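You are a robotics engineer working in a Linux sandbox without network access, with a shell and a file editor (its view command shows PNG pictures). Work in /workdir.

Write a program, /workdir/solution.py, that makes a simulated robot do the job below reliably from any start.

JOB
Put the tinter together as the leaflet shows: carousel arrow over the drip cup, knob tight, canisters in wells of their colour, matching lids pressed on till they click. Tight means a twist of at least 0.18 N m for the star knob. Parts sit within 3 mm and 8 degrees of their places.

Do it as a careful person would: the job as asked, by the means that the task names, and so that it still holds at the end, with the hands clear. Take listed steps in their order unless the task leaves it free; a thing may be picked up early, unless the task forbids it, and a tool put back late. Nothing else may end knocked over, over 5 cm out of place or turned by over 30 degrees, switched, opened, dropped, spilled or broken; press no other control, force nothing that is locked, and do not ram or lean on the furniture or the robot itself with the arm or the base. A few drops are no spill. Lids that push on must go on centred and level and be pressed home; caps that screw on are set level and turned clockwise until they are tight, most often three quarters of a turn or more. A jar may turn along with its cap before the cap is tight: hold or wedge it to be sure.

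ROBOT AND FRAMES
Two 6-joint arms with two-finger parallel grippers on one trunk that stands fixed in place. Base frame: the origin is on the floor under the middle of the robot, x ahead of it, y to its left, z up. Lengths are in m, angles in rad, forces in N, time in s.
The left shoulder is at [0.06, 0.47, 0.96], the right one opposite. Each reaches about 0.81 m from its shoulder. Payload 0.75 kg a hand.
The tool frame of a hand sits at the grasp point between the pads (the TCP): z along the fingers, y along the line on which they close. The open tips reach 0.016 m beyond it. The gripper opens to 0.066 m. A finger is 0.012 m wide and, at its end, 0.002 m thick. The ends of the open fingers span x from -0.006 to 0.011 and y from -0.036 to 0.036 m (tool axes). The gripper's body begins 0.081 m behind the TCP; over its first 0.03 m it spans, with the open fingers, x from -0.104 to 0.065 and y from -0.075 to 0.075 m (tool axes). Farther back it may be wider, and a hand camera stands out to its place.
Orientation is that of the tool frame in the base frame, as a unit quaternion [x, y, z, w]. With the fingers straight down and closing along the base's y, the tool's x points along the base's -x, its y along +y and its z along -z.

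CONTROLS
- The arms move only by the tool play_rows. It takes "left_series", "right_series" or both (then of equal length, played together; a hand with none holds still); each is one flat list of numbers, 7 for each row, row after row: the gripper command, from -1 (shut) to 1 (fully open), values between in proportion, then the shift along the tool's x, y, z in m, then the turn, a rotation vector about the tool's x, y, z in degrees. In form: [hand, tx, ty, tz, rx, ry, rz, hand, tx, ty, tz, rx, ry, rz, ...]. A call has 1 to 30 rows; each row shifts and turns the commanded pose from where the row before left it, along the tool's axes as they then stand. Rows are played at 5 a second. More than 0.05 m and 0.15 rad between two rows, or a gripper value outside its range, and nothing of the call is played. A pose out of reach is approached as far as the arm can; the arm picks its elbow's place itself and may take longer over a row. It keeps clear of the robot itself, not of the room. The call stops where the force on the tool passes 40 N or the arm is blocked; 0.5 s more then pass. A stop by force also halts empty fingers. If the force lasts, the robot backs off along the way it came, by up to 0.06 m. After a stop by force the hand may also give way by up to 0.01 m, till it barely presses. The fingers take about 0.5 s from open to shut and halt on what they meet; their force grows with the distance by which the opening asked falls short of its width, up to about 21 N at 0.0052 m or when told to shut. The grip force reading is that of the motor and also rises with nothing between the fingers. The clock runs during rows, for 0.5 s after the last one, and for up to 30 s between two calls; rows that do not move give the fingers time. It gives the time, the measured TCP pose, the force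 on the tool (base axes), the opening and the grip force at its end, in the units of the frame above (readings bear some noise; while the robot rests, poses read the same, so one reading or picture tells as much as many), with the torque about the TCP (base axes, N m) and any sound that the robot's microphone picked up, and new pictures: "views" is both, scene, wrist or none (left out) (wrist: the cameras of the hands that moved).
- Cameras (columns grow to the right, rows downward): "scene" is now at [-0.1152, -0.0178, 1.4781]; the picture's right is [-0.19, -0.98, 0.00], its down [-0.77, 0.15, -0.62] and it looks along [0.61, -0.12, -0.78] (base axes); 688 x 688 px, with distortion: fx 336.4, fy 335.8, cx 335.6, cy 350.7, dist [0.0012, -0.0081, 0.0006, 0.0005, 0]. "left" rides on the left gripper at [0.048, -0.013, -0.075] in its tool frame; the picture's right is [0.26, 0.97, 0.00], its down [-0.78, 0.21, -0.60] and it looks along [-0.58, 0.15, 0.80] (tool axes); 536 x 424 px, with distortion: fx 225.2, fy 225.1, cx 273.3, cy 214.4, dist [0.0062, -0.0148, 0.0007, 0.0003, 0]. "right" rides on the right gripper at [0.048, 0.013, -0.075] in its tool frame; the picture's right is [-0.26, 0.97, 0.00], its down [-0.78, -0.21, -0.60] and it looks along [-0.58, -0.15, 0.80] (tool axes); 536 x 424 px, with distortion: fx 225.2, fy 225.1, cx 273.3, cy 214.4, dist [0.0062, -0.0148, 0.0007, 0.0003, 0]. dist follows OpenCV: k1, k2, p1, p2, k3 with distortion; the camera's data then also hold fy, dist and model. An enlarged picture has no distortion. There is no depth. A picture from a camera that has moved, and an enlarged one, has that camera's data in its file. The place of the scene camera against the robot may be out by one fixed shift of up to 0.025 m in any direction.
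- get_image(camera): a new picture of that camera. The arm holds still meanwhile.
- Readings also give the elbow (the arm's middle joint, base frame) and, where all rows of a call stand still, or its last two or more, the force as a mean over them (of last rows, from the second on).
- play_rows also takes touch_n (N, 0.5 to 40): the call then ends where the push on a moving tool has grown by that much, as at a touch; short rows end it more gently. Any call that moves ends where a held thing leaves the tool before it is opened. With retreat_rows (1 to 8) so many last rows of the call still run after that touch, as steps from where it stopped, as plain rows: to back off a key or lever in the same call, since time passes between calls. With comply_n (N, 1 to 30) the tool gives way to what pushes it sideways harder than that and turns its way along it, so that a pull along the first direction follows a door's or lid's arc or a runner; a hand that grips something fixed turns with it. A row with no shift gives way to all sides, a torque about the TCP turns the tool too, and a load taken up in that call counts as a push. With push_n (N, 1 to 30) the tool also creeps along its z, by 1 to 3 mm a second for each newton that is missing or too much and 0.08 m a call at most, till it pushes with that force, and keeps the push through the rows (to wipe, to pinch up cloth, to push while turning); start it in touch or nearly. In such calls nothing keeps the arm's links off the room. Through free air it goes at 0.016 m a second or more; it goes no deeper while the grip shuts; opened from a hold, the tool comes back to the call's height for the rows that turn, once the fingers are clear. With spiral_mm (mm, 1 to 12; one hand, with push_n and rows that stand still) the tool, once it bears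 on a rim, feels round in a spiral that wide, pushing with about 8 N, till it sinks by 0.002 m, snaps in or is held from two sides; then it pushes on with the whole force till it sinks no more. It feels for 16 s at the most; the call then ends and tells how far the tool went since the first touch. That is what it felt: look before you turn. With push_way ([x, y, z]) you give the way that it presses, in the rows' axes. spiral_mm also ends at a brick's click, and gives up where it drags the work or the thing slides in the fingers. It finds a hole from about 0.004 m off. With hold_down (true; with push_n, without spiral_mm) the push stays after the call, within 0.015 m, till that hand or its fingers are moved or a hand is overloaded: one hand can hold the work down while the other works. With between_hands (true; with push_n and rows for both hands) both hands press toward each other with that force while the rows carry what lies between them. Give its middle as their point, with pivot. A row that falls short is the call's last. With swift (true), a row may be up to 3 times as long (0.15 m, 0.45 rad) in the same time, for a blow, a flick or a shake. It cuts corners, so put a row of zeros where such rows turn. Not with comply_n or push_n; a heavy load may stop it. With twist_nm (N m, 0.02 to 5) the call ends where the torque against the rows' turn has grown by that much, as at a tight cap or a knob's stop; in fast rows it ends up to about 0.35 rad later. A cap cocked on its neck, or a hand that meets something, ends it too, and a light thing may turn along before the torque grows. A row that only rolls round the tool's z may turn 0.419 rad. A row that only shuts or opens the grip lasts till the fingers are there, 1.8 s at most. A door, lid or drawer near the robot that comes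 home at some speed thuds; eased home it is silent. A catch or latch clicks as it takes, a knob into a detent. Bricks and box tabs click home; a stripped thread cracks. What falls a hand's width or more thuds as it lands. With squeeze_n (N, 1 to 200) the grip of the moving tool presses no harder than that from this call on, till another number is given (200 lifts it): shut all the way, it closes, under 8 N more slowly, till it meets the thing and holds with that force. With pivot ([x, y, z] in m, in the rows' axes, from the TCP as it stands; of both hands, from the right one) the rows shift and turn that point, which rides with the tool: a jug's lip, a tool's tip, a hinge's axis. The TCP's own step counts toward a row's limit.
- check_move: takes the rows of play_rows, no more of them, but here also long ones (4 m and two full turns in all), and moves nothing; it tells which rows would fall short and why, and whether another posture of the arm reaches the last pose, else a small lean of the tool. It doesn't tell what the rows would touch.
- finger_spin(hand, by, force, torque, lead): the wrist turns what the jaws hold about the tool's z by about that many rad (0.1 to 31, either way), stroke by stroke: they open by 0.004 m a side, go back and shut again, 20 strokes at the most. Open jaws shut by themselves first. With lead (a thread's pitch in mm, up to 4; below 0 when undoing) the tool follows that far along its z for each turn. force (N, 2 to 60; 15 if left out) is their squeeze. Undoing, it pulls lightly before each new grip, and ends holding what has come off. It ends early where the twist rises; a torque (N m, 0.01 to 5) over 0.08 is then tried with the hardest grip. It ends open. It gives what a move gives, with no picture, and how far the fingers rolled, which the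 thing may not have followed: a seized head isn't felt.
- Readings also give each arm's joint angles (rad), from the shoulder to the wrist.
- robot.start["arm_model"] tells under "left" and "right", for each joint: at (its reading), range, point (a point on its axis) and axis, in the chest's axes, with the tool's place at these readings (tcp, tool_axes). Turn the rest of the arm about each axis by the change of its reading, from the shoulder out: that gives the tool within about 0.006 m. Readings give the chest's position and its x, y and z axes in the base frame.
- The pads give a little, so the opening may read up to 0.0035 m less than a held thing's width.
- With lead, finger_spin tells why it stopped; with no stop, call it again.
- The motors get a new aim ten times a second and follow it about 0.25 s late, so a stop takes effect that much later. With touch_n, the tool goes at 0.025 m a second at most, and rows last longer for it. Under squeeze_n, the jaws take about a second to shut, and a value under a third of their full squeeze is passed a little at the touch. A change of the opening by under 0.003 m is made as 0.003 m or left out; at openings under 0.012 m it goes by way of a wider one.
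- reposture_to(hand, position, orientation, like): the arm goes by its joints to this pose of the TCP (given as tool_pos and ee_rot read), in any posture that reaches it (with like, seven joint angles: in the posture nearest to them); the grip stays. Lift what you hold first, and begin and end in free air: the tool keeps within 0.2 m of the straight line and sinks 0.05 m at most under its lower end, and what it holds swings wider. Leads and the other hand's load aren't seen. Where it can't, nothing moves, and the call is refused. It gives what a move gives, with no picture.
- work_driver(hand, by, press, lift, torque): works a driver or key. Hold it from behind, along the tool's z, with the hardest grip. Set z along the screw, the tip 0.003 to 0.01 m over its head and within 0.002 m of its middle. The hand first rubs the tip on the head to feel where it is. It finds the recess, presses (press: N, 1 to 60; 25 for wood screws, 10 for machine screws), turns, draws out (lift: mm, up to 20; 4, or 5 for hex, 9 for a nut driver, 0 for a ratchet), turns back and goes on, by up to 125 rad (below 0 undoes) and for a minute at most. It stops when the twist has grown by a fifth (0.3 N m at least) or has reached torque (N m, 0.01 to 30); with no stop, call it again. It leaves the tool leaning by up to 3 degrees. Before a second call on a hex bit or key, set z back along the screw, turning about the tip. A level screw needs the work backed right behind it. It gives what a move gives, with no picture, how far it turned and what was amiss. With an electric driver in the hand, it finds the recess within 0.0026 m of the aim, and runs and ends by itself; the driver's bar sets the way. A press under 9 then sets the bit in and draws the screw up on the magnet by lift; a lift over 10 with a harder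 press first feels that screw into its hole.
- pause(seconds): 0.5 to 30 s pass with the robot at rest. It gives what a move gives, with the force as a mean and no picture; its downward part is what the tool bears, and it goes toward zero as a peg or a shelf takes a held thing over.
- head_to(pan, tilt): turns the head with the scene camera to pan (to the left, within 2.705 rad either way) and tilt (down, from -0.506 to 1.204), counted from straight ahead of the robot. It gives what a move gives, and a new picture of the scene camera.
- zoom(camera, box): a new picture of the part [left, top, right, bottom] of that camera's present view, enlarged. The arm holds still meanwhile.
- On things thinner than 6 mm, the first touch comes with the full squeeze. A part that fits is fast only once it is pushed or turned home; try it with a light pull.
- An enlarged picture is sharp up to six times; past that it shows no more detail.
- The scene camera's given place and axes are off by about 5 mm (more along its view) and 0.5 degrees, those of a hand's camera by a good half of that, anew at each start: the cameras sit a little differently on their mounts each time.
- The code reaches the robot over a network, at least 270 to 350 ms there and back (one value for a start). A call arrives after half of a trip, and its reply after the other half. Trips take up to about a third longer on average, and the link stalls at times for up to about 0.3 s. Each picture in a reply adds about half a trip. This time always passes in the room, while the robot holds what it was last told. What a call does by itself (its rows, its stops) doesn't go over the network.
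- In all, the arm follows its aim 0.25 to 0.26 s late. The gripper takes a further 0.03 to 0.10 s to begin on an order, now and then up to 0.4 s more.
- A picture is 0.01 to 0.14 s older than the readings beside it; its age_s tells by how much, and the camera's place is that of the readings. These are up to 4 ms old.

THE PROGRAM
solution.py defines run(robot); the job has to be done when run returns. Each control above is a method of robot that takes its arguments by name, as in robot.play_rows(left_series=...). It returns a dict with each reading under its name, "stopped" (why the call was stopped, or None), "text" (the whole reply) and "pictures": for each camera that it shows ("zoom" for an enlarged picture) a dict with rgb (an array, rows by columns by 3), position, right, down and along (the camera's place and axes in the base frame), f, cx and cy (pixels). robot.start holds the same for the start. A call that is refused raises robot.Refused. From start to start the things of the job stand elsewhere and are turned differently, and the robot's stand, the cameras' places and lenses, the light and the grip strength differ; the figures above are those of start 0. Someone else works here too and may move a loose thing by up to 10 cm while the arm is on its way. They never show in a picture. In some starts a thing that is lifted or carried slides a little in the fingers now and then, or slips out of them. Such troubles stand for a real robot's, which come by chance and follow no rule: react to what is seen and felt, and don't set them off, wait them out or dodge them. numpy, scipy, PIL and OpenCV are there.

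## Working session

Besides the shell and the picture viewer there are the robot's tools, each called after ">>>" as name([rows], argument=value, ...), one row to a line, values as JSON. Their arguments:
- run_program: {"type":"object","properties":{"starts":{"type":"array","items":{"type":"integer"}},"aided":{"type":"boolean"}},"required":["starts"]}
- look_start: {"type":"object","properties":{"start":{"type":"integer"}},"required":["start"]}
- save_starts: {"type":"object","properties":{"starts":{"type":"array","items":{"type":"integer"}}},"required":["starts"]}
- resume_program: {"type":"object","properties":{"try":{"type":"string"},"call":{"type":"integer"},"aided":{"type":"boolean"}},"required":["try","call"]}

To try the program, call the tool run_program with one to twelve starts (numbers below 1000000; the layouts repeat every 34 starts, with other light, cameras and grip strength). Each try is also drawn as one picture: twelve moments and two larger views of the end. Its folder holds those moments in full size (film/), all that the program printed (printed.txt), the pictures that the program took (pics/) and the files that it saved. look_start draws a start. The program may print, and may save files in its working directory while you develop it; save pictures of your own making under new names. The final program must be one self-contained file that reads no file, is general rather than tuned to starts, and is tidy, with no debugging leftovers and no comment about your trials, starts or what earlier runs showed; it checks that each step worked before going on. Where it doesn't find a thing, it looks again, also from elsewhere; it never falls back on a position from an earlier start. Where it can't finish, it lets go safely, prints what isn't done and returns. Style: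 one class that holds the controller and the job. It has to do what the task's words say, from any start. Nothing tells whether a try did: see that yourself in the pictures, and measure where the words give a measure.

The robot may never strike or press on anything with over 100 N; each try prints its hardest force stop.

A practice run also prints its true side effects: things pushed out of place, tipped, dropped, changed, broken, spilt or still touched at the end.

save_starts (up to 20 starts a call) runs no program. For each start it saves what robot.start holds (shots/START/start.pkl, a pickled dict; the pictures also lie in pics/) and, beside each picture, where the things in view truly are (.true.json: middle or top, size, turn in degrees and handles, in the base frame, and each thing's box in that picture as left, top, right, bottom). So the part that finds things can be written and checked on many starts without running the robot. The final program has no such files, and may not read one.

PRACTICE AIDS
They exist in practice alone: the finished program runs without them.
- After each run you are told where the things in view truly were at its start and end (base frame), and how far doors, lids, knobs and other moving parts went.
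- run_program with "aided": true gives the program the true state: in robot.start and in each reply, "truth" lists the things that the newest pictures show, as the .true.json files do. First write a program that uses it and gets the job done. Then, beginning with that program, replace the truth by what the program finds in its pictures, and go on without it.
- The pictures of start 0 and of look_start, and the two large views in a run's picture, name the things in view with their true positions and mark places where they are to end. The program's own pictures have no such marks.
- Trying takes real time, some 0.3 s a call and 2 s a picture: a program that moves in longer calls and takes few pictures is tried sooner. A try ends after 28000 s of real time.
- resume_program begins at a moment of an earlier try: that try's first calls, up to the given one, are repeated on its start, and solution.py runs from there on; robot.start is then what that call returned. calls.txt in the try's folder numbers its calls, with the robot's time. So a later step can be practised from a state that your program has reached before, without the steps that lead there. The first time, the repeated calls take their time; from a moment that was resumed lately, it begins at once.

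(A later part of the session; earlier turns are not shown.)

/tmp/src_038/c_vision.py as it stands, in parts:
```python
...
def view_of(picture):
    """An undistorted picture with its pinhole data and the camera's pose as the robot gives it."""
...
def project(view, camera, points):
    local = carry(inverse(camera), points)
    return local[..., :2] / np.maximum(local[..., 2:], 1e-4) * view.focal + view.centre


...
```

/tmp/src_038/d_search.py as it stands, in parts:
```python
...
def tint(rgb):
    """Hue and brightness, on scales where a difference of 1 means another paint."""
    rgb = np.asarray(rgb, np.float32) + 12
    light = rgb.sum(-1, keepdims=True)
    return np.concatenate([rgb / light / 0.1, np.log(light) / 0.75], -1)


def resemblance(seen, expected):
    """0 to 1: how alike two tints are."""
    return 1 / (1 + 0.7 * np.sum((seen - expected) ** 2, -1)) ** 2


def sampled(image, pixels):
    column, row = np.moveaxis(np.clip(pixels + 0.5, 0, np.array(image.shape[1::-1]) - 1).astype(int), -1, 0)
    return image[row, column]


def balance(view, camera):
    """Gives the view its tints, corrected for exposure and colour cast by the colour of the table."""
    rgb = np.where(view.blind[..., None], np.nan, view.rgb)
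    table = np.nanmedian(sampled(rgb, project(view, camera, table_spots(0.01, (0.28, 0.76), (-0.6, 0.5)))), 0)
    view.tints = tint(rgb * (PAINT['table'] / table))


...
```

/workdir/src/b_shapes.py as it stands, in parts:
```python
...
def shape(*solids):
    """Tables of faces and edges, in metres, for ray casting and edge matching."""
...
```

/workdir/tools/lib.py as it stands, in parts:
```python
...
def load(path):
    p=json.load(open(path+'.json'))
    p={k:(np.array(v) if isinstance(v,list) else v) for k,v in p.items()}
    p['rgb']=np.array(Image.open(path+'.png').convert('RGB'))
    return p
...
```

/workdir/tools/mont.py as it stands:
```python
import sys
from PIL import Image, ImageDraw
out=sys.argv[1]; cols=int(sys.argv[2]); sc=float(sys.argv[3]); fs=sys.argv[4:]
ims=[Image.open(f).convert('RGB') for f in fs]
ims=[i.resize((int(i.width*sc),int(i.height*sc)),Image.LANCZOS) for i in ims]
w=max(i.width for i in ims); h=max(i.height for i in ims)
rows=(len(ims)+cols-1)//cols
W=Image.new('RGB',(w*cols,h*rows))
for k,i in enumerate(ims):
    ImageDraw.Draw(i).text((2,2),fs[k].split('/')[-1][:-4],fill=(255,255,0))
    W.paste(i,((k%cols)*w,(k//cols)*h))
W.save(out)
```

>>> run_program(starts=[0,6])

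```text
start 0: the program ran to its end; ended at 155 s after 91 calls; force stops 0; side effects: none; picture: runs/039_start0/film.png
truly, at the start (base frame, m): drip cup middle [0.387, 0.303, 0.756], turned -68.0 degrees; tinter carousel middle [0.503, 0.118, 0.757], turned -101.0 degrees; brass spacer middle [0.486, 0.356, 0.744], turned -81.0 degrees; red tint canister middle [0.318, -0.406, 0.777], turned -16.0 degrees; tint stirrer middle [0.621, -0.195, 0.794], turned 35.0 degrees; pump plunger middle [0.73, -0.292, 0.799], turned -73.0 degrees; yellow tint canister middle [0.337, -0.219, 0.777], turned -9.0 degrees; tint stirrer middle [0.631, -0.331, 0.794], turned -8.0 degrees; pump plunger middle [0.745, -0.339, 0.799], turned -73.0 degrees; blue tint canister middle [0.374, -0.495, 0.777], turned 27.0 degrees; tint stirrer middle [0.637, -0.399, 0.794], turned 5.0 degrees; pump plunger middle [0.76, -0.387, 0.799], turned -73.0 degrees; green tint canister middle [0.319, -0.299, 0.777], turned 23.0 degrees; tint stirrer middle [0.593, -0.462, 0.794], turned -10.0 degrees; pump plunger middle [0.774, -0.435, 0.799], turned -73.0 degrees; star knob middle [0.617, 0.303, 0.754], turned -74.0 degrees
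truly, at the end (base frame, m): drip cup middle [0.387, 0.303, 0.756], turned -68.0 degrees; tinter carousel middle [0.503, 0.119, 0.757], turned -100.0 degrees; brass spacer middle [0.486, 0.356, 0.744], turned -81.0 degrees; red tint canister middle [0.318, -0.406, 0.777], turned -16.0 degrees; tint stirrer middle [0.621, -0.195, 0.794], turned 35.0 degrees; pump plunger middle [0.73, -0.292, 0.799], turned -73.0 degrees; yellow tint canister middle [0.337, -0.219, 0.777], turned -9.0 degrees; tint stirrer middle [0.631, -0.331, 0.794], turned -8.0 degrees; pump plunger middle [0.745, -0.339, 0.799], turned -73.0 degrees; blue tint canister middle [0.374, -0.495, 0.777], turned 27.0 degrees; tint stirrer middle [0.637, -0.399, 0.794], turned 5.0 degrees; pump plunger middle [0.76, -0.387, 0.799], turned -73.0 degrees; green tint canister middle [0.562, 0.16, 0.783], turned 36.0 degrees; tint stirrer middle [0.593, -0.462, 0.794], turned -10.0 degrees; pump plunger middle [0.774, -0.435, 0.799], turned -73.0 degrees; star knob middle [0.617, 0.303, 0.754], turned -74.0 degrees

start 6: the program ran to its end; ended at 236 s after 139 calls; force stops 0; side effects: ct stirrer3 on the floor; picture: runs/039_start6/film.png
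truly, at the start (base frame, m): drip cup middle [0.384, 0.401, 0.756], turned -87.0 degrees; tinter carousel middle [0.514, 0.229, 0.757], turned -99.0 degrees; brass spacer middle [0.483, 0.394, 0.744], turned -111.0 degrees; red tint canister middle [0.335, -0.243, 0.777], turned 6.0 degrees; tint stirrer middle [0.604, -0.14, 0.794], turned -36.0 degrees; pump plunger middle [0.721, -0.228, 0.799], turned -103.0 degrees; yellow tint canister middle [0.358, -0.086, 0.777], turned -8.0 degrees; tint stirrer middle [0.605, -0.255, 0.794], turned 4.0 degrees; pump plunger middle [0.709, -0.277, 0.799], turned -103.0 degrees; blue tint canister middle [0.444, -0.335, 0.777], turned 34.0 degrees; tint stirrer middle [0.607, -0.317, 0.794], turned 3.0 degrees; pump plunger middle [0.698, -0.325, 0.799], turned -103.0 degrees; green tint canister middle [0.447, -0.176, 0.777], turned 11.0 degrees; tint stirrer middle [0.621, -0.391, 0.794], turned -18.0 degrees; pump plunger middle [0.686, -0.374, 0.799], turned -103.0 degrees; star knob middle [0.635, 0.445, 0.754], turned -92.0 degrees
truly, at the end (base frame, m): drip cup middle [0.384, 0.401, 0.756], turned -87.0 degrees; tinter carousel middle [0.514, 0.229, 0.757], turned -99.0 degrees; brass spacer middle [0.483, 0.394, 0.744], turned -111.0 degrees; red tint canister middle [0.333, -0.244, 0.777], turned 7.0 degrees; tint stirrer middle [0.604, -0.14, 0.794], turned -36.0 degrees; pump plunger middle [0.721, -0.228, 0.799], turned -103.0 degrees; yellow tint canister middle [0.358, -0.086, 0.777], turned -8.0 degrees; tint stirrer middle [0.605, -0.255, 0.794], turned 4.0 degrees; pump plunger middle [0.709, -0.277, 0.799], turned -103.0 degrees; blue tint canister middle [0.444, -0.335, 0.777], turned 34.0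 degrees; tint stirrer middle [0.323, -0.244, 0.798], turned 34.0 degrees; pump plunger middle [0.698, -0.325, 0.799], turned -103.0 degrees; green tint canister middle [0.447, -0.176, 0.777], turned 11.0 degrees; pump plunger middle [0.686, -0.374, 0.799], turned -103.0 degrees; star knob middle [0.635, 0.445, 0.754], turned -92.0 degrees; red canister lid middle [0.53, -0.238, 0.748], turned -90.0 degrees
```

```bash
cd /workdir; for s in 0 6; do echo == $s; grep -E "MISHAP|seek|lean|refit|STOP|FLING|BEFORE|shove|pressed|left \[" runs/039_start$s/trace.txt | cut -c1-230; done; ls runs/039_start0/survey* runs/039_start6/survey*
```

```text
== 0
8 t8 mount left [1.4 -1.5 -1.1 -1.8 -1.0 0.3] 0.56
11 t8 FLING green canister 11.09
21 t45 MISHAP test the right arm has no free way
31 t66   left [0.9 -0.2 0.0 -0.9 2.8 -2.0] 123 0.71
37 t71 green canister right lean/heading [30.0 100.0] 100.00 cost 1.12 0.94 [0.0 0.0 1.0 340.0 -42.4 740.0]
59 t105   left [1.4 -1.0 0.8 11.7 13.2 2.9] 109 0.82
59 t105 green canister left lean/heading [30.0 240.0] 240.00 cost 0.96 0.99 final
85 t140   left [0.5 0.1 0.6 0.9 -3.2 13.7] 109 0.91
85 t140 FLING red lid inf
85 t140 MISHAP test 'types.SimpleNamespace' object has no attribute 'arm'
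== 6
7 t6 mount left [1.1 -2.0 -3.3 1.7 -0.0 -1.5] 0.62
10 t6 FLING stirrer 2.58
35 t56   seek stirrer (np.float64(0.23), [0.699, -0.599, 0.76], np.float64(-0.1)) (np.float64(0.22), [0.699, -0.599, 0.759], np.float64(-0.1)) (np.float64(0.16), [0.695, -0.593, 0.76], np.float64(-0.1)) (np.float64(0.15), [0.697, 
35 t56 BEFORE [671.3 -552.7 752.7] [-5.1 8.5 -1.3] [array([ 609., -605.,  753.,   -5.,    9.,   -1.])]
35 t56 shove stirrer right [1.7 -30.0 150.0] [691.2 -536.0 740.0] [622.3 -593.9 740.0]
47 t78   seek stirrer
52 t90   seek stirrer
55 t94   seek stirrer
58 t99   seek stirrer
61 t105   seek stirrer
66 t114   seek stirrer
71 t122   seek stirrer
75 t130   seek stirrer
80 t138   seek stirrer
85 t147   seek stirrer
89 t155   seek stirrer
92 t160   seek stirrer
98 t170   seek stirrer
105 t182   seek stirrer
108 t187   seek stirrer
108 t187 stirrer right lean/heading [30.0 60.0] 90.00 cost 1.15 1.12 final
133 t222   left [0.0 0.0 0.0 0.0 0.0 0.0] 2 0.00
133 t222 FLING yellow lid inf
133 t222 MISHAP test 'types.SimpleNamespace' object has no attribute 'arm'
139 t235   seek stirrer
runs/039_start0/survey_37.jpg
runs/039_start0/survey_7.jpg
runs/039_start0/survey_91.jpg
runs/039_start6/survey_139.jpg
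runs/039_start6/survey_35.jpg
runs/039_start6/survey_47.jpg
runs/039_start6/survey_6.jpg
```

```bash
cd /workdir && python tools/mont.py /tmp/m.jpg 1 0.7 runs/039_start6/survey_35.jpg runs/039_start6/survey_47.jpg; cat > /tmp/t.py <<'EOF'
exec(open('/workdir/dev/harness.py').read())
# table edges from the start pictures
import pickle
for s in sorted(int(d.split('/')[-1]) for d in glob.glob('/workdir/shots/*'))[:34:2]:
    st=pickle.load(open('/workdir/shots/%d/start.pkl'%s,'rb')); v=view_of(st['pictures']['scene']); cam=v.given; balance(v,cam)
    x,y=np.meshgrid(np.arange(.2,1.1,.005),np.arange(-1.1,.9,.005),indexing='ij'); P=np.stack([x,y,0*x+TABLE_Z],-1)
    ok=resemblance(sampled(v.tints,project(v,cam,P)),tint(PAINT['table']))>.6
    ok=cv2.morphologyEx(np.uint8(ok),cv2.MORPH_OPEN,np.ones((7,7),np.uint8)); n,lab,stat,_=cv2.connectedComponentsWithStats(ok)
    ok=np.isin(lab,np.flatnonzero(stat[:,4]>1500)[1:])
    rows=[(y[i][ok[i]].min(),y[i][ok[i]].max()) for i in range(15,100) if ok[i].any()]
    print(s,'y',np.round([np.percentile([r[0] for r in rows],20),np.percentile([r[1] for r in rows],80)],3),'xmax %.3f'%np.percentile([x[:,j][ok[:,j]].max() for j in range(ok.shape[1]) if ok[:,j].any()],90))
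EOF
python /tmp/t.py
```

```text
0 y [-0.72  0.48] xmax 0.900
2 y [-0.725  0.485] xmax 0.940
4 y [-0.615  0.575] xmax 0.905
6 y [-0.61   0.605] xmax 0.925
8 y [-0.705  0.5  ] xmax 0.910
10 y [-0.62   0.595] xmax 0.940
12 y [-0.81  0.39] xmax 0.910
14 y [-0.615  0.6  ] xmax 0.920
16 y [-0.705  0.5  ] xmax 0.915
18 y [-0.63  0.59] xmax 0.915
20 y [-0.605  0.595] xmax 0.895
22 y [-0.615  0.595] xmax 0.925
24 y [-0.61   0.595] xmax 0.935
26 y [-0.61   0.605] xmax 0.890
28 y [-0.735  0.48 ] xmax 0.930
30 y [-0.72   0.485] xmax 0.900
32 y [-0.61  0.6 ] xmax 0.910
```

View /tmp/m.jpg

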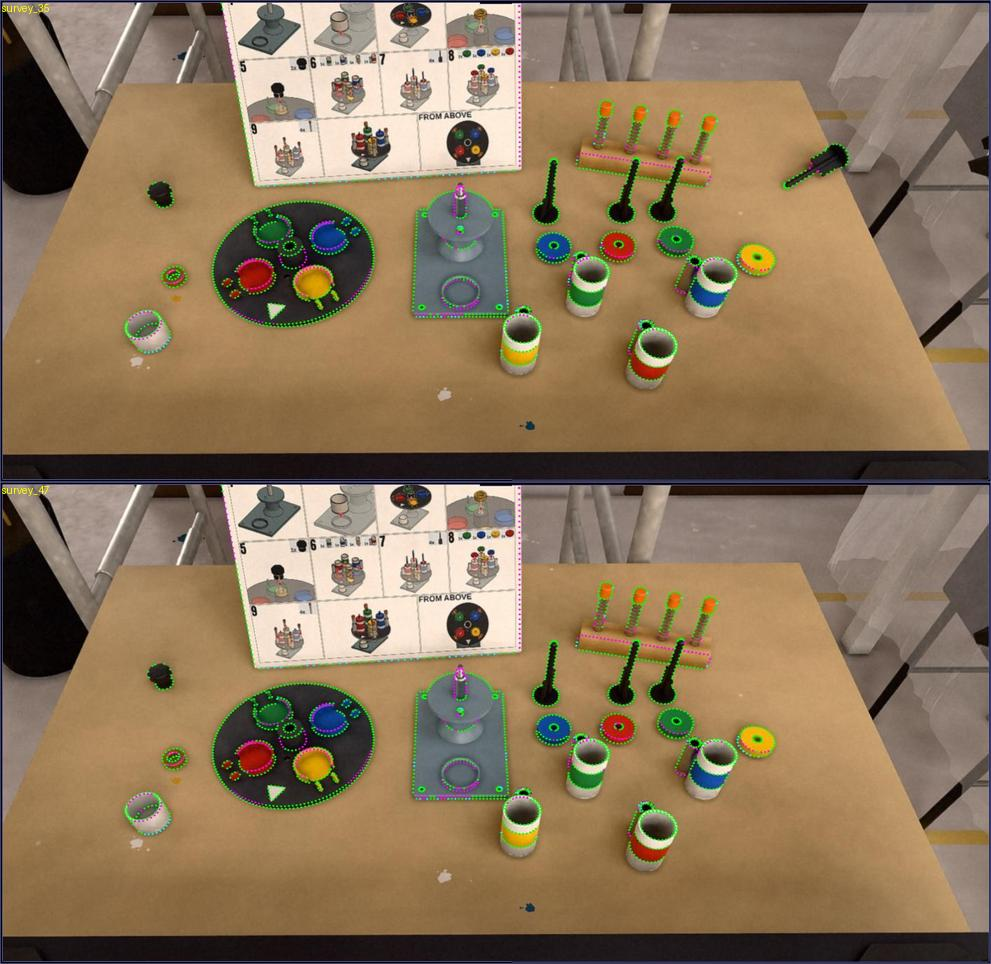

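```bash
cd /workdir && wc -l src/*.py && cat dev/cfg.json && cat src/a_head.py
```

```text
   108 src/a_head.py
   170 src/b_shapes.py
   285 src/c_vision.py
   266 src/d_search.py
   151 src/e_arm.py
   138 src/f_plan.py
   340 src/g_robot.py
   507 src/h_job.py
  1965 total
{"until":20,"tests":[],
"starts":{
"0":{"tests":[["green canister","shove",0.265,-0.03,[120,150,180,210,240],70,0.045],["green canister","carousel"],["red lid","red canister",0.32,0.0,[0,30,60,90,120,150,180,210,240,270,300,330],120,0.05]]},
"6":{"tests":[["stirrer","shove",0.70,-0.58,[60,90,120,240,270,300],50,0.06],["stirrer","red canister"],["yellow lid","yellow canister",0.32,0.0,[0,30,60,90,120,150,180,210,240,270,300,330],120,0.05]]}
}}
"""Assembles the carousel tinter.

The scene camera maps the table by fitting edge models of the parts to its pictures. Each part is
taken with a leaning hand whose camera looks straight down past the fingers; that camera measures
the held part against its seat, so the arm's own errors drop out.
"""
from contextlib import suppress
from itertools import combinations, islice, product
from types import SimpleNamespace as Record

import cv2
import numpy as np
from scipy.linalg import block_diag
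from scipy.ndimage import distance_transform_edt
from scipy.spatial import ConvexHull
from scipy.spatial.transform import Rotation

MM = 1e-3
DEG = np.pi / 180
TABLE_Z = 0.74
UP = np.array([0.0, 0.0, 1.0])
HEADINGS = np.arange(0, 360, 10) * DEG


# ---------------------------------------------------------------- poses

def pose(position=(0, 0, 0), turn=None):
    """4 x 4 pose from a position and a rotation matrix."""
    out = np.eye(4)
    out[:3, 3] = position
    if turn is not None:
        out[:3, :3] = turn
    return out


def rotation(vector):
    return cv2.Rodrigues(np.asarray(vector, float))[0]


def about_y(angle):
    c, s = np.cos(angle), np.sin(angle)
    return np.array([[c, 0, s], [0, 1, 0], [-s, 0, c]])


def about_z(angle):
    c, s = np.cos(angle), np.sin(angle)
    return np.array([[c, -s, 0], [s, c, 0], [0, 0, 1]])


def rotation_vector(matrix):
    return Rotation.from_matrix(matrix[:3, :3]).as_rotvec()


def upright(position, yaw=0.0):
    return pose(position, about_z(yaw))


def inverse(frame):
    return pose(-frame[:3, :3].T @ frame[:3, 3], frame[:3, :3].T)


def carry(frame, points):
    return np.asarray(points) @ frame[:3, :3].T + frame[:3, 3]


def nudged(frame, step, pivot=None):
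    """The pose turned by step[3:] about the pivot (its own origin by default), shifted by step[:3]."""
    pivot = frame[:3, 3] if pivot is None else pivot
    turn = rotation(step[3:])
    return pose(pivot + turn @ (frame[:3, 3] - pivot) + step[:3], turn @ frame[:3, :3])


def shifted(frame, shift):
    return pose(frame[:3, 3] + shift, frame[:3, :3])


def step_between(start, goal):
    """The step for which nudged(start, step) is the goal."""
    return np.r_[goal[:3, 3] - start[:3, 3], rotation_vector(goal[:3, :3] @ start[:3, :3].T)]


def stands(frame):
    return frame[2, 2] > 0.9


def lies(frame):
    return abs(frame[2, 2]) < 0.5


def roll_of(frame):
    """How far a lying frame is rolled about its z from where its x points down."""
    return np.arctan2(frame[2, 1], -frame[2, 0])


def wrapped(angle, period=2 * np.pi):
    return (angle + period / 2) % period - period / 2


def spread(x, y, z, roll, pitch, yaw, axes=np.eye(3), lever=np.zeros(3)):
    """Root of a pose's covariance, from standard deviations in mm and degrees along the axes.

    The lever leads from the point about which it may turn to its origin."""
    root = block_diag(axes, axes) * [x * MM, y * MM, z * MM, roll * DEG, pitch * DEG, yaw * DEG]
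    root[:3] += np.cross(root[3:].T, lever).T
    return root


FIXED = spread(0, 0, 0, 0, 0, 0)
```

```bash
cd /workdir && cat src/h_job.py | head -520
```

```text
    # ---- planning

    def grasps(self, *setting):
        """As grasps_at; postures like those that have just led to a mishap cost more."""
        ways = grasps_at(*setting)
        for q in self.shunned:
            ways[:, 0] += 1.5 * np.exp(-np.sum((ways[:, 3:] - q) ** 2, 1) / 0.3)
        return ways

    def places_for(self, part, seat, leans=None):
        """For each arm, the ways to hold the part at the seat."""
        frame = pose_of(seat)
        obstacles = [thing for thing in self.things if thing is not part] + [body(part.name, frame)]
        if leans is None:
            leans = LEANS if stands(part.pose) else ANY_LEAN if lies(frame) else EITHER_LEAN
        return {arm.name: self.grasps(arm, part, frame, seat.depth + HOVER, obstacles, leans) for arm in self.arms}

    def takes(self, parts):
        """For each arm and part, the ways to take it."""
        return [(arm, part, self.grasps(arm, part, part.pose, LIFT, self.things, LEANS if stands(part.pose) else ANY_LEAN))
                for arm in self.arms for part in parts]

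    def free_spots(self, part, radius, near=WAYSIDE):
        """Yields places on the table with this much room for the part, the nearest first."""
        base = self.named('base')[0]
        spots = table_spots(0.02, (0.3, 0.7), base.pose[1, 3] + np.array([-0.52, 0.53]))
        others, chosen = [thing for thing in self.things if thing is not part], []
        if part.kind != 'carousel':
            others += finished_top(base)[:1]
        for spot in spots[np.argsort(np.linalg.norm(spots[:, :2] - near, axis=1))]:
            if all(np.linalg.norm(spot - other) > 0.05 for other in chosen):
                if np.delete(gaps_to(others, np.array([[*spot + z * UP, radius] for z in (0.005, 0.07)])), -2).min() >= 0:
                    chosen.append(spot)
                    yield spot

    def waysides(self, part):
        """Seats where the part can stand for a while; a plunger stands only in a barrel."""
        if part.kind == 'plunger':
            taken = [other.seat.host for other in self.named('plunger') if other.seat]
            return [seat_on(host, 'plunger', wayside=True) for host in self.things if host.kind == 'canister' and host not in taken]
        return [seat_at(upright(spot)) for spot in islice(self.free_spots(part, footprint(part) + 0.02), 5)]

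    @staticmethod
    def moves(takes, puts, seat, extra=0.0):
        """The best move to the seat for each of the takes that has one."""
        pairs = [best_pair(ways, puts[arm.name], part.handling.period) for arm, part, ways in takes]
        return [Record(cost=cost + extra, take=take, put=put, arm=arm, part=part, seat=seat)
                for (cost, take, put), (arm, part, _) in zip(pairs, takes) if cost + extra < np.inf]

    def plan(self, parts, seat):
        """Moves toward the seat for one of these like parts; by way of a wayside if no one grasp serves well."""
        takes = self.takes(parts)
        if not any(len(ways) for _, _, ways in takes):
            return []
        part, period = parts[0], parts[0].handling.period
        puts = self.places_for(part, seat)
        ends = {name: ways[ways[:, 1] >= 0] for name, ways in puts.items()}
        moves = self.moves(takes, ends, seat)
        if cheapest(moves).cost > 9:
            for wayside in self.waysides(part):
                stops = self.places_for(part, wayside)
                ends = {name: np.vstack([ways, stops[name]]) for name, ways in ends.items()}
                for turn in HEADINGS if period else [0]:
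                    turned = {name: ways - turn * np.eye(9)[2] for name, ways in stops.items()}
                    onward = min(best_pair(turned[name], puts[name], period)[0] for name in puts)
                    stop = Record(**{**vars(wayside), 'local': wayside.local @ upright([0, 0, 0], turn)})
                    moves += self.moves(takes, turned, stop, 3 + (onward if stands(part.pose) else min(onward, 8)))
        if cheapest(moves).cost > 25 and not stands(part.pose):
            moves += self.plan_laying(part, takes, ends)
        return moves

    def plan_laying(self, part, takes, ends):
        """Moves that lay a fallen part down elsewhere, turned so that it can be stood up from there in one of these ways."""
        moves, rest = [], FALLEN[part.kind][0]
        rest = rest @ upright([0, 0, 0], roll_of(part.pose) - roll_of(rest))
        for spot, yaw in product(islice(self.free_spots(part, part.shape.reach + 0.03, (0.4, 0)), 2), HEADINGS[::3]):
            stop = seat_at(upright(spot, yaw) @ rest)
            onward = min(best_pair(ways, ends[name], None)[0] for name, ways in self.places_for(part, stop, STEEP_LEANS).items())
            if onward < 14:
                moves += self.moves(takes, self.places_for(part, stop), stop, 20 + 2 * onward)
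        return moves

    def plan_aside(self, part, near=WAYSIDE):
        """Moves that stand a part out of the way, as near to this place as there is room."""
        takes = self.takes([part])
        stops = (seat_at(upright(spot)) for room in (0.045, 0.025) for spot in self.free_spots(part, footprint(part) + room, near))
        return list(islice((move for stop in stops for move in self.moves(takes, self.places_for(part, stop), stop)), 5))

    def plan_room(self, hemmed):
        """Moves that take away the nearest loose neighbour of a part that no hand can get at."""
        def gap(part):
            return np.linalg.norm(part.pose[:2, 3] - carry(hemmed.pose, hemmed.shape.middle)[:2])

        neighbours = [part for part in self.things if is_loose(part) and stands(part.pose) and gap(part) < 0.15
                      and part.kind != 'plunger' and part is not hemmed]
        return next(filter(None, map(self.plan_aside, sorted(neighbours, key=gap))), [])

    def plan_shove(self, part):
        """The arm, its posture and the ends of a stroke that pushes the part toward open table within easy reach."""
        others = [thing for thing in self.things if thing is not part]

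        def remoteness(frame):
            places = carry(frame, [part.shape.middle, HANDLING[part.kind].height * UP])
            reach = np.min([np.linalg.norm((places - arm.link.shoulder)[:, :2], axis=1) for arm in self.arms], 0)
            room = [np.delete(gaps_to(others, np.array([[*place, 0.05]])), -2) for place in places]
            return np.sum(np.maximum(reach - 0.48, 0) ** 3) / 0.04 + np.sum((0.05 - np.minimum(room, 0.05)) ** 2) / 0.1

        def room(frame):
            return np.minimum(gaps_to(others, rim_points(part, frame)), 8 * MM)

        options, now = [], remoteness(part.pose)
        for start, end, frame in sorted(shoves(part), key=lambda stroke: remoteness(stroke[2])):
            if len(options) > 3 or remoteness(frame) > now - 0.01:
                break
            swept = np.c_[np.linspace(start, end, 8), np.full(8, 8 * MM)]
            if np.all(room(frame) > room(part.pose) - MM) and gaps_to(others, swept)[:-2].min() > 0:
                for arm in self.arms:
                    ways = self.grasps(arm, EMPTY_HAND, pose(start), LIFT, self.things, SHOVING_LEANS)
                    if len(ways):
                        cost, way, _ = best_pair(ways, grasps_at(arm, EMPTY_HAND, pose(end), LIFT, others, SHOVING_LEANS), 2 * np.pi)
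                        options += [(cost + 100 * remoteness(frame), arm, way, start, end)] * int(cost < np.inf)
        return min(options, key=lambda option: option[0])[1:] if options else None

    def plan_strokes(self, knob):
        """The arm, the first grasp and the angle of the best stroke for turning the knob."""
        options = []
        for arm in self.arms:
            ways = self.grasps(arm, knob, knob.pose, LIFT, self.things, np.r_[-LEANS[2:], LEANS[2:]])
            for way in ways:
                last, cost = way, way[0]
                for angle in HEADINGS[1:13]:
                    onward = ways[(ways[:, 1] == way[1]) & (np.abs(wrapped(ways[:, 2] - way[2] + angle)) < DEG)
                                  & (np.abs(ways[:, 3:] - last[3:]).max(1) < 0.45)]
                    if not len(onward):
                        break
                    last, cost = onward[0], max(cost, onward[0, 0])
                    options.append((cost + 8 / angle, arm, way, angle))
        if not options:
            raise RuntimeError('no hand can turn the knob')
        return min(options, key=lambda option: option[0])[1:]

    def in_the_way(self):
        """A loose part that the finished carousel would hit or leave out of reach, if there is one."""
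        top = finished_top(self.named('base')[0])
        for part in self.things:
            gap = np.linalg.norm(part.pose[:2, 3] - top[0].pose[:2, 3]) - footprint(top[0]) - footprint(part)
            if is_loose(part) and part.kind not in ('carousel', 'plunger') and gap < 0.06:
                costs = [grasps_at(arm, part, part.pose, LIFT, self.things + top)[:, 0].min(initial=99) for arm in self.arms]
                if gap < 0.012 or min(costs) > 3:
                    return part
        return None

    # ---- taking and putting

    def expect_order(self):
        for thing in self.things:
            if thing.missed:
                raise RuntimeError(f'the {thing.name} seems to have been moved')

    def confirm(self, part, view, camera):
        """Makes sure that a loose part is as the map has it, seeking it close by if it fits the view badly."""
        if part.kind == 'lid' and not lies(part.pose) and other_side_shows(view, camera, part) > 0.5:
            settle(part, turned_over(part))
            raise RuntimeError(f'the {part.name} lies the other way up')
        if part.seen > 8 and part.support < 0.6 and stands(part.pose):
            trial = refitted(view, camera, [thing for thing in self.things if thing is not part], part)
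            self.say('  refit', part.name, part.support, trial.support, step_between(part.pose, trial.pose) * 1e3)  # dev
            if trial.support > max(part.support + 0.1, 0.45):
                part.pose, part.support = trial.pose, trial.support
        if part.seen > 8 and part.support < 0.25:
            self.doubted.append(part)
            self.forget(part)
            raise RuntimeError(f'the {part.name} is not where it was')

    def approach(self, arm, part, tool, like, opening):
        """Brings the open hand down to the part, to the pose that tool() gives, looking on the way."""
        self.postures.append(like)
        self.park(self.other(arm))
        self.travel(arm, nearest(readings_for(arm, shifted(tool(), LIFT * UP)), like))
        self.set_jaws(arm, opening)
        for heights in ([0.022], [0.008, 0]):
            view, camera = self.look(arm)
            if part.seat is None:
                self.confirm(part, view, camera)
            self.expect_order()
            self.glide(arm, *(shifted(tool(), height * UP) for height in heights), pace=0.012)

    def way_out(self, part):
        """The shift that draws a part on the table out from under the rim of the fitted carousel."""
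        disc = self.fitted('carousel', 'base')
        if disc is None or part.seat:
            return np.zeros(3)
        inmost = min((rim_points(part, part.pose) - disc.pose[:, 3])[:, :2], key=np.linalg.norm)
        return np.r_[inmost, 0] * max((footprint(disc) + 0.012) / np.linalg.norm(inmost) - 1, 0)

    def take(self, arm, part, way):
        """Grips the part and lifts it."""
        data = part.handling

        def grasp():
            tool = part.pose @ grasp_on(part, *way[1:3])
            tips = carry(tool, [FINGER[k] * MM + [0, side * data.opening / 2, 0] for k in (0, 1) for side in (1, -1)])
            return shifted(tool, max(TABLE_Z - tips[:, 2].min(), 0) * UP)

        self.approach(arm, part, grasp, way[3:], data.opening)
        self.set_jaws(arm, 0, squeeze_n=200)
        self.say('  width %.1f' % (arm.width * 1e3), 'miss', step_between(grasp(), arm.tool) * 1e3, int(part.seen), part.support)  # dev
        if abs(arm.width - data.width) > 5 * MM:
            raise RuntimeError(f'the fingers missed the {part.name}')
        grip = inverse(arm.tool) @ part.pose
        arm.held, arm.grip = part, shifted(grip, [0, -carry(grip, data.height * UP)[1], 0])
        home = part.seat or seat_at(part.pose, RACK_DEPTH * (part.kind == 'plunger' and stands(part.pose)))
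        lifts = np.outer([0.01, max(LIFT, home.depth + HOVER)], UP) + self.way_out(part)
        arm.home, part.seat, self.sounds = (home, 0, way[3:]), None, ''
        self.look(arm)
        self.glide(arm, *(shifted(arm.tool, lift) for lift in lifts), pace=0.012)
        self.look(arm)

    def put(self, arm, seat, turn, like):
        """Brings the held part to the seat, lowers it in stage by stage and lets go."""
        part = arm.held

        def frame():
            return pose_of(seat) @ upright([0, 0, 0], turn)

        def over(height, aside=0.0):
            return shifted(frame(), height * UP + aside) @ inverse(arm.grip)

        def offset():
            return part.pose[:3, 3] - frame()[:3, 3]

        self.postures.append(like)
        self.travel(arm, nearest(readings_for(arm, over(seat.depth + HOVER)), like))
        self.look(arm)
        if seat is not arm.home[0]:
            self.expect_order()
        self.glide(arm, over(seat.depth + 8 * MM), pace=8 * MM)
        self.look(arm)
        entered = all(self.enter(arm, mouth, over, offset) for mouth in seat.mouths)
        for push in (3, 6) if entered else ():
            self.glide(arm, over(min(offset()[2], 8 * MM)), over(0), pace=6 * MM, free=False, push=push)
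            self.look(arm)
            self.say('  seen', step_between(frame(), part.pose) * 1e3)  # dev
            if offset()[2] < 2.5 * MM:
                break
        if not entered or offset()[2] > 12 * MM:
            self.glide(arm, over(seat.depth + HOVER), pace=0.012, free=False)
            raise RuntimeError(f'the {part.name} does not go into its place')
        self.let_go(arm, seat, frame())

    def enter(self, arm, mouth, over, offset):
        """Lowers the held part through a mouth; tells if it went in. Where it catches, it is lifted and aimed at the
        likeliest place that is left, allowing for how far off the arm tends to land and for the way a rim has tipped it."""
        spots = np.mgrid[-14:15, -14:15, 0:1].reshape(3, -1).T * 0.25 * MM
        belief, aside, misses = np.exp(-np.linalg.norm(spots, axis=1) / (0.6 * MM)), np.zeros(3), []
        for attempt in range(16):
            if attempt or offset()[2] > mouth + 12 * MM:
                self.glide(arm, over(mouth + 6 * MM, aside), pace=8 * MM, free=False)
                self.look(arm)
            self.say('  above', mouth * 1e3, offset() * 1e3, aside * 1e3)  # dev
            grip = arm.grip
            if self.glide(arm, over(mouth + 2 * MM, aside), over(mouth - 6 * MM, aside), pace=3 * MM, free=False)['stopped']:
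                break
            self.look(arm)
            self.say('  PECK', arm.held.name, mouth * 1e3, attempt, offset() * 1e3)  # dev
            if offset()[2] < max(mouth - 3 * MM, mouth / 2) + min(0.3 * attempt, 1.2) * MM:
                return True
            landed, tipped = offset() * [1, 1, 0], arm.tool[:3, :3] @ (arm.grip - grip)[:3, 3]
            misses.append(landed - aside)
            belief *= 1 - 0.85 * np.exp(-np.sum((spots - landed) ** 2, 1) / (0.7 * MM) ** 2)
            belief *= 1 + 0.7 * np.tanh((spots - landed) @ tipped / (0.7 * MM) ** 2)
            aside = spots[belief.argmax()] - np.sum(misses, 0) / (len(misses) + 0.5)
        return False

    def let_go(self, arm, seat, frame):
        """Opens the hand, lifts it clear and checks that the part has stayed; the black parts show too little for that."""
        part = arm.held
        self.glide(arm, arm.tool, free=False)
        arm.held, part.seat = None, seat if seat.host else None
        settle(part, frame)
        self.set_jaws(arm, part.handling.opening)
        self.glide(arm, shifted(arm.tool, 0.01 * UP), shifted(arm.tool, LIFT * UP), pace=0.012)
        self.look(arm, part)
        miss, part.pose = step_between(frame, part.pose), frame
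        self.say('  left', miss * 1e3, int(part.seen), part.support)  # dev
        if part.kind not in ('knob', 'stirrer') and seat.host:
            if part.seen > 8 and (part.support < 0.25 or miss[2] > 4.5 * MM):
                part.seat = seat_on(seat.host, part.name, wayside=True)
                raise RuntimeError(f'the {part.name} does not sit in its place')
            part.pose = nudged(frame, miss * [1, 1, 0, 0, 0, 1])

    def shove(self, part, arm, way, start, end):
        """Pushes the part along the table with the shut fingertips and maps the table anew."""
        lay = part.pose

        def tool(place):
            slip = (carry(part.pose @ inverse(lay), start) - start) * [1, 1, 0]
            return pose(place + slip) @ grasp_on(EMPTY_HAND, *way[1:3])

        self.say('shove', part.name, arm.name, way[:3] / [1, DEG, DEG], start * 1e3, end * 1e3)  # dev
        self.approach(arm, part, lambda: tool(start), way[3:], 0)
        self.glide(arm, tool(end), pace=8 * MM, free=False)
        self.forget(part)
        self.glide(arm, tool(0.8 * end + 0.2 * start), tool(0.8 * end + 0.2 * start + LIFT * UP), pace=0.012)
        self.survey()

    def rehearse(self, move):
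        """Looks at the seat with the empty hand, from where it will later hold a part that hides the seat."""
        arm, seat = move.arm, move.seat

        def over(height):
            return shifted(pose_of(seat) @ grasp_on(move.part, *move.put[1:3]), height * UP)

        self.postures.append(move.put[3:])
        self.park(self.other(arm))
        self.travel(arm, nearest(readings_for(arm, over(seat.depth + HOVER)), move.put[3:]))
        self.set_jaws(arm, 66 * MM)
        for height in (seat.depth, seat.mouths[1]):
            self.look(arm)
            self.glide(arm, over(height))
        self.look(arm)

    def make(self, moves):
        """Makes the cheapest of the moves."""
        if not moves:
            raise RuntimeError('no hand can bring the part to its place')
        move = cheapest(moves)
        self.say(move.part.name, move.arm.name, 'lean/heading', move.take[1:3] / DEG, move.put[2] / DEG, 'cost', move.take[0], move.put[0], move.seat.local[:3, 2:].T * [[1], [1e3]] if move.seat.wayside else 'final')  # dev
        if move.part.handling.blinding and move.seat.host:
            self.rehearse(move)
            sighting = move.arm.error, move.seat.host.pose
            self.take(move.arm, move.part, move.take)
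            move.arm.error, move.seat.host.pose = sighting
            self.follow(move.arm)
        else:
            self.take(move.arm, move.part, move.take)
        self.put(move.arm, move.seat, move.put[2] - move.take[2], move.put[3:])

    # ---- fastening

    def tighten(self, knob):
        """Turns the knob clockwise, stroke by stroke, till the pads slip on it at well over the twist that is asked."""
        arm, way, angle = self.plan_strokes(knob)
        self.say('strokes', arm.name, way[1:3] / DEG, angle / DEG, way[0], way[3:])  # dev
        axes, spacer, twists = knob.pose[:3, :3], self.named('spacer')[0], self.twists

        def grasp(turn=0.0):
            return pose(knob.pose[:3, 3], axes) @ grasp_on(knob, way[1], way[2] - turn)

        def gap():
            return knob.pose[2, 3] - spacer.pose[2, 3] - 2 * spacer.shape.half[2]

        self.approach(arm, knob, grasp, way[3:], knob.handling.opening)
        turns = np.linspace(0, angle, int(angle / 0.12) + 2)
        for _ in range(int(20 * np.pi / angle)):
            self.set_jaws(arm, 0, squeeze_n=25)
            if abs(arm.width - knob.handling.width) > 5 * MM:
                raise RuntimeError('the fingers missed the knob')
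            reply = self.glide(arm, *map(grasp, turns[1:]), free=False, push=1)
            twists.append(reply[arm.name + '_wrist_torque'][2])
            self.say('stroke', len(twists), arm.width * 1e3, reply[arm.name + '_grasp_force'], step_between(grasp(angle), arm.tool) * 1e3, 'T', np.array(reply[arm.name + '_wrist_torque']) * 100, self.heard(reply))  # dev
            knob.pose = shifted(knob.pose, -min(angle / (2 * np.pi) * KNOB_PITCH, gap()) * UP)
            self.set_jaws(arm, 40 * MM)
            self.glide(arm, *map(grasp, turns[-2::-1]))
            if len(twists) > 4 and min(twists[-2:]) > np.median(twists) + 0.2:
                break
        else:
            raise RuntimeError('the knob does not get tight')
        self.glide(arm, shifted(arm.tool, 0.01 * UP), shifted(arm.tool, LIFT * UP), pace=0.012)
        self.say('  gap', gap() * 1e3)  # dev
        knob.pose, knob.fast = shifted(knob.pose, -gap() * UP), True

    def press_home(self, lid):
        """Presses the lid with a fingertip on each side of the stirrer, harder each time, till it is heard to snap."""
        ways = [(way[0] + np.abs(way[3:] - arm.joints).sum(), arm, way) for arm, _, ways in self.takes([lid]) for way in ways]
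        if not ways:
            raise RuntimeError(f'no hand can press the {lid.name}')
        _, arm, way = min(ways, key=lambda option: option[0])
        axes = lid.pose[:3, :3] @ leaning(way[2], way[1])

        def tips(height):
            return pose(lid.pose[:3, 3] + (2 * lid.shape.half[2] + height) * UP - axes @ FINGERTIP, axes)

        self.approach(arm, lid, lambda: tips(5 * MM), way[3:], 20 * MM)
        for force in (25, 34, 44, 56, 70, 85):
            self.press(arm, tips(0), force)
            lid.fast = 'snap' in self.sounds or 'click' in self.sounds
            if lid.fast:
                break
        self.glide(arm, tips(10 * MM), tips(LIFT), pace=0.012)
        if not lid.fast:
            lid.seat = seat_on(lid.seat.host, lid.name, wayside=True)
            raise RuntimeError(f'the {lid.name} does not click')
        lid.pose = shifted(lid.pose, -LID_SNAP * UP)

    # ---- the job

    def fitted(self, name, host):
        """The part of this name that sits on the host, if there is one."""
        return next((part for part in self.named(name) if not is_loose(part) and part.seat.host.name == host), None)

    def done(self, name, host):
        part = self.fitted(name, host)
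        if name == 'knob' and part and self.cfg.get('loose'):  # dev
            return True  # dev
        return part is not None and (part.fast or part.kind not in ('knob', 'lid'))

    def advance(self, name, host):
        """Makes one move toward having a part of this name fitted to the host."""
        if part := self.fitted(name, host):
            return (self.tighten if name == 'knob' else self.press_home)(part)
        parts = [part for part in self.named(name) if is_loose(part)]
        if not parts or not self.named(host):
            raise RuntimeError(f'the {host if parts else name} is not to be seen')
        seat = seat_on(self.named(host)[0], name)
        moves = self.plan([part for part in parts if stands(part.pose)], seat)
        for part, grip in product(parts, [HANDLING[parts[0].kind]] + [MID_SHAFT] * (name == 'stirrer')):
            if not moves and not stands(part.pose):
                part.handling = grip
                moves = self.plan([part], seat)
        if name == 'carousel' and moves and not cheapest(moves).seat.wayside and (part := self.in_the_way()):
            moves = self.plan_aside(part, part.pose[:2, 3]) or moves
        for part in parts if not moves else ():
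            if stands(part.pose) and (moves := self.plan_room(part)):
                break
            if stroke := self.plan_shove(part):
                return self.shove(part, *stroke)
        return self.make(moves or self.plan_room(parts[0]))

    def withdraw(self, arm):
        """After a mishap: puts back what the hand holds, or failing that sets it down where it is, and lifts the hand clear."""
        if arm.held:
            try:
                self.put(arm, *arm.home)
            except RuntimeError as mishap:
                print(f'While putting it back: {mishap}.')
                self.say('MISHAP', 'in withdrawing', mishap)  # dev
        if arm.held:
            with suppress(RuntimeError):
                for _ in range(8):
                    self.glide(arm, shifted(arm.tool, -max(self.room_at(arm, arm.joints), 0) * UP), free=False)
        if arm.held:
            self.forget(arm.held)
            arm.held = None
        if not arm.parked:
            self.set_jaws(arm, arm.width + 16 * MM)
            self.swing(arm, self.raised(arm, arm.joints, LIFT))

    def work_through(self, step):
        """Fits the parts of one step of the leaflet. After a mishap it maps the table anew and goes on with the next."""
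        self.doubted, self.shunned, trouble, mishaps, searches = [], [], False, 0, 0
        for _ in range(14 + 6 * len(step)):
            if mishaps > 8 + 2 * len(step):
                break
            try:
                if trouble:
                    for arm in self.arms:
                        self.withdraw(arm)
                    self.survey()
                trouble, left = False, self.undone([step])
                self.checkpoint(0)  # dev
                if not left:
                    return
                name, host = left[mishaps % len(left)]
                for needed in (host, name):
                    if len(self.named(needed)) < STOCK[needed] and searches < 3:
                        self.scout(needed)
                        searches += len(self.named(needed)) < STOCK[needed]
                self.advance(name, host)
            except RuntimeError as mishap:
                print(f'Trouble: {mishap}.')
                self.say('MISHAP', mishap)  # dev
                self.shunned += self.postures[-1:]
                trouble, mishaps = True, mishaps + 1
        raise RuntimeError(f'the {step[0][0].split()[-1]} step could not be finished')

    def prepare(self):
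        self.survey()
        for arm in self.arms:
            self.find_camera(arm)

    def undone(self, steps=STEPS):
        return [(name, host) for step in steps for name, host in step if not self.done(name, host)]

    def assemble(self):
        """Works through the leaflet, checks the result with the hands clear and makes good what has come undone."""
        try:
            self.prepare()
            for _ in range(3):
                for step in STEPS:
                    self.work_through(step)
                self.survey()
                if not self.undone():
                    print('The tinter is assembled.')
                    return
        except (RuntimeError, self.robot.Refused) as trouble:
            print(f'Giving up: {trouble}.')
        for arm in self.arms:
            with suppress(RuntimeError, self.robot.Refused):
                self.withdraw(arm)
                self.park(arm)
        print('Not done:', ', '.join(f'{name} on the {host}' for name, host in self.undone()))


def run(robot):
    Assembler(robot).assemble()
```

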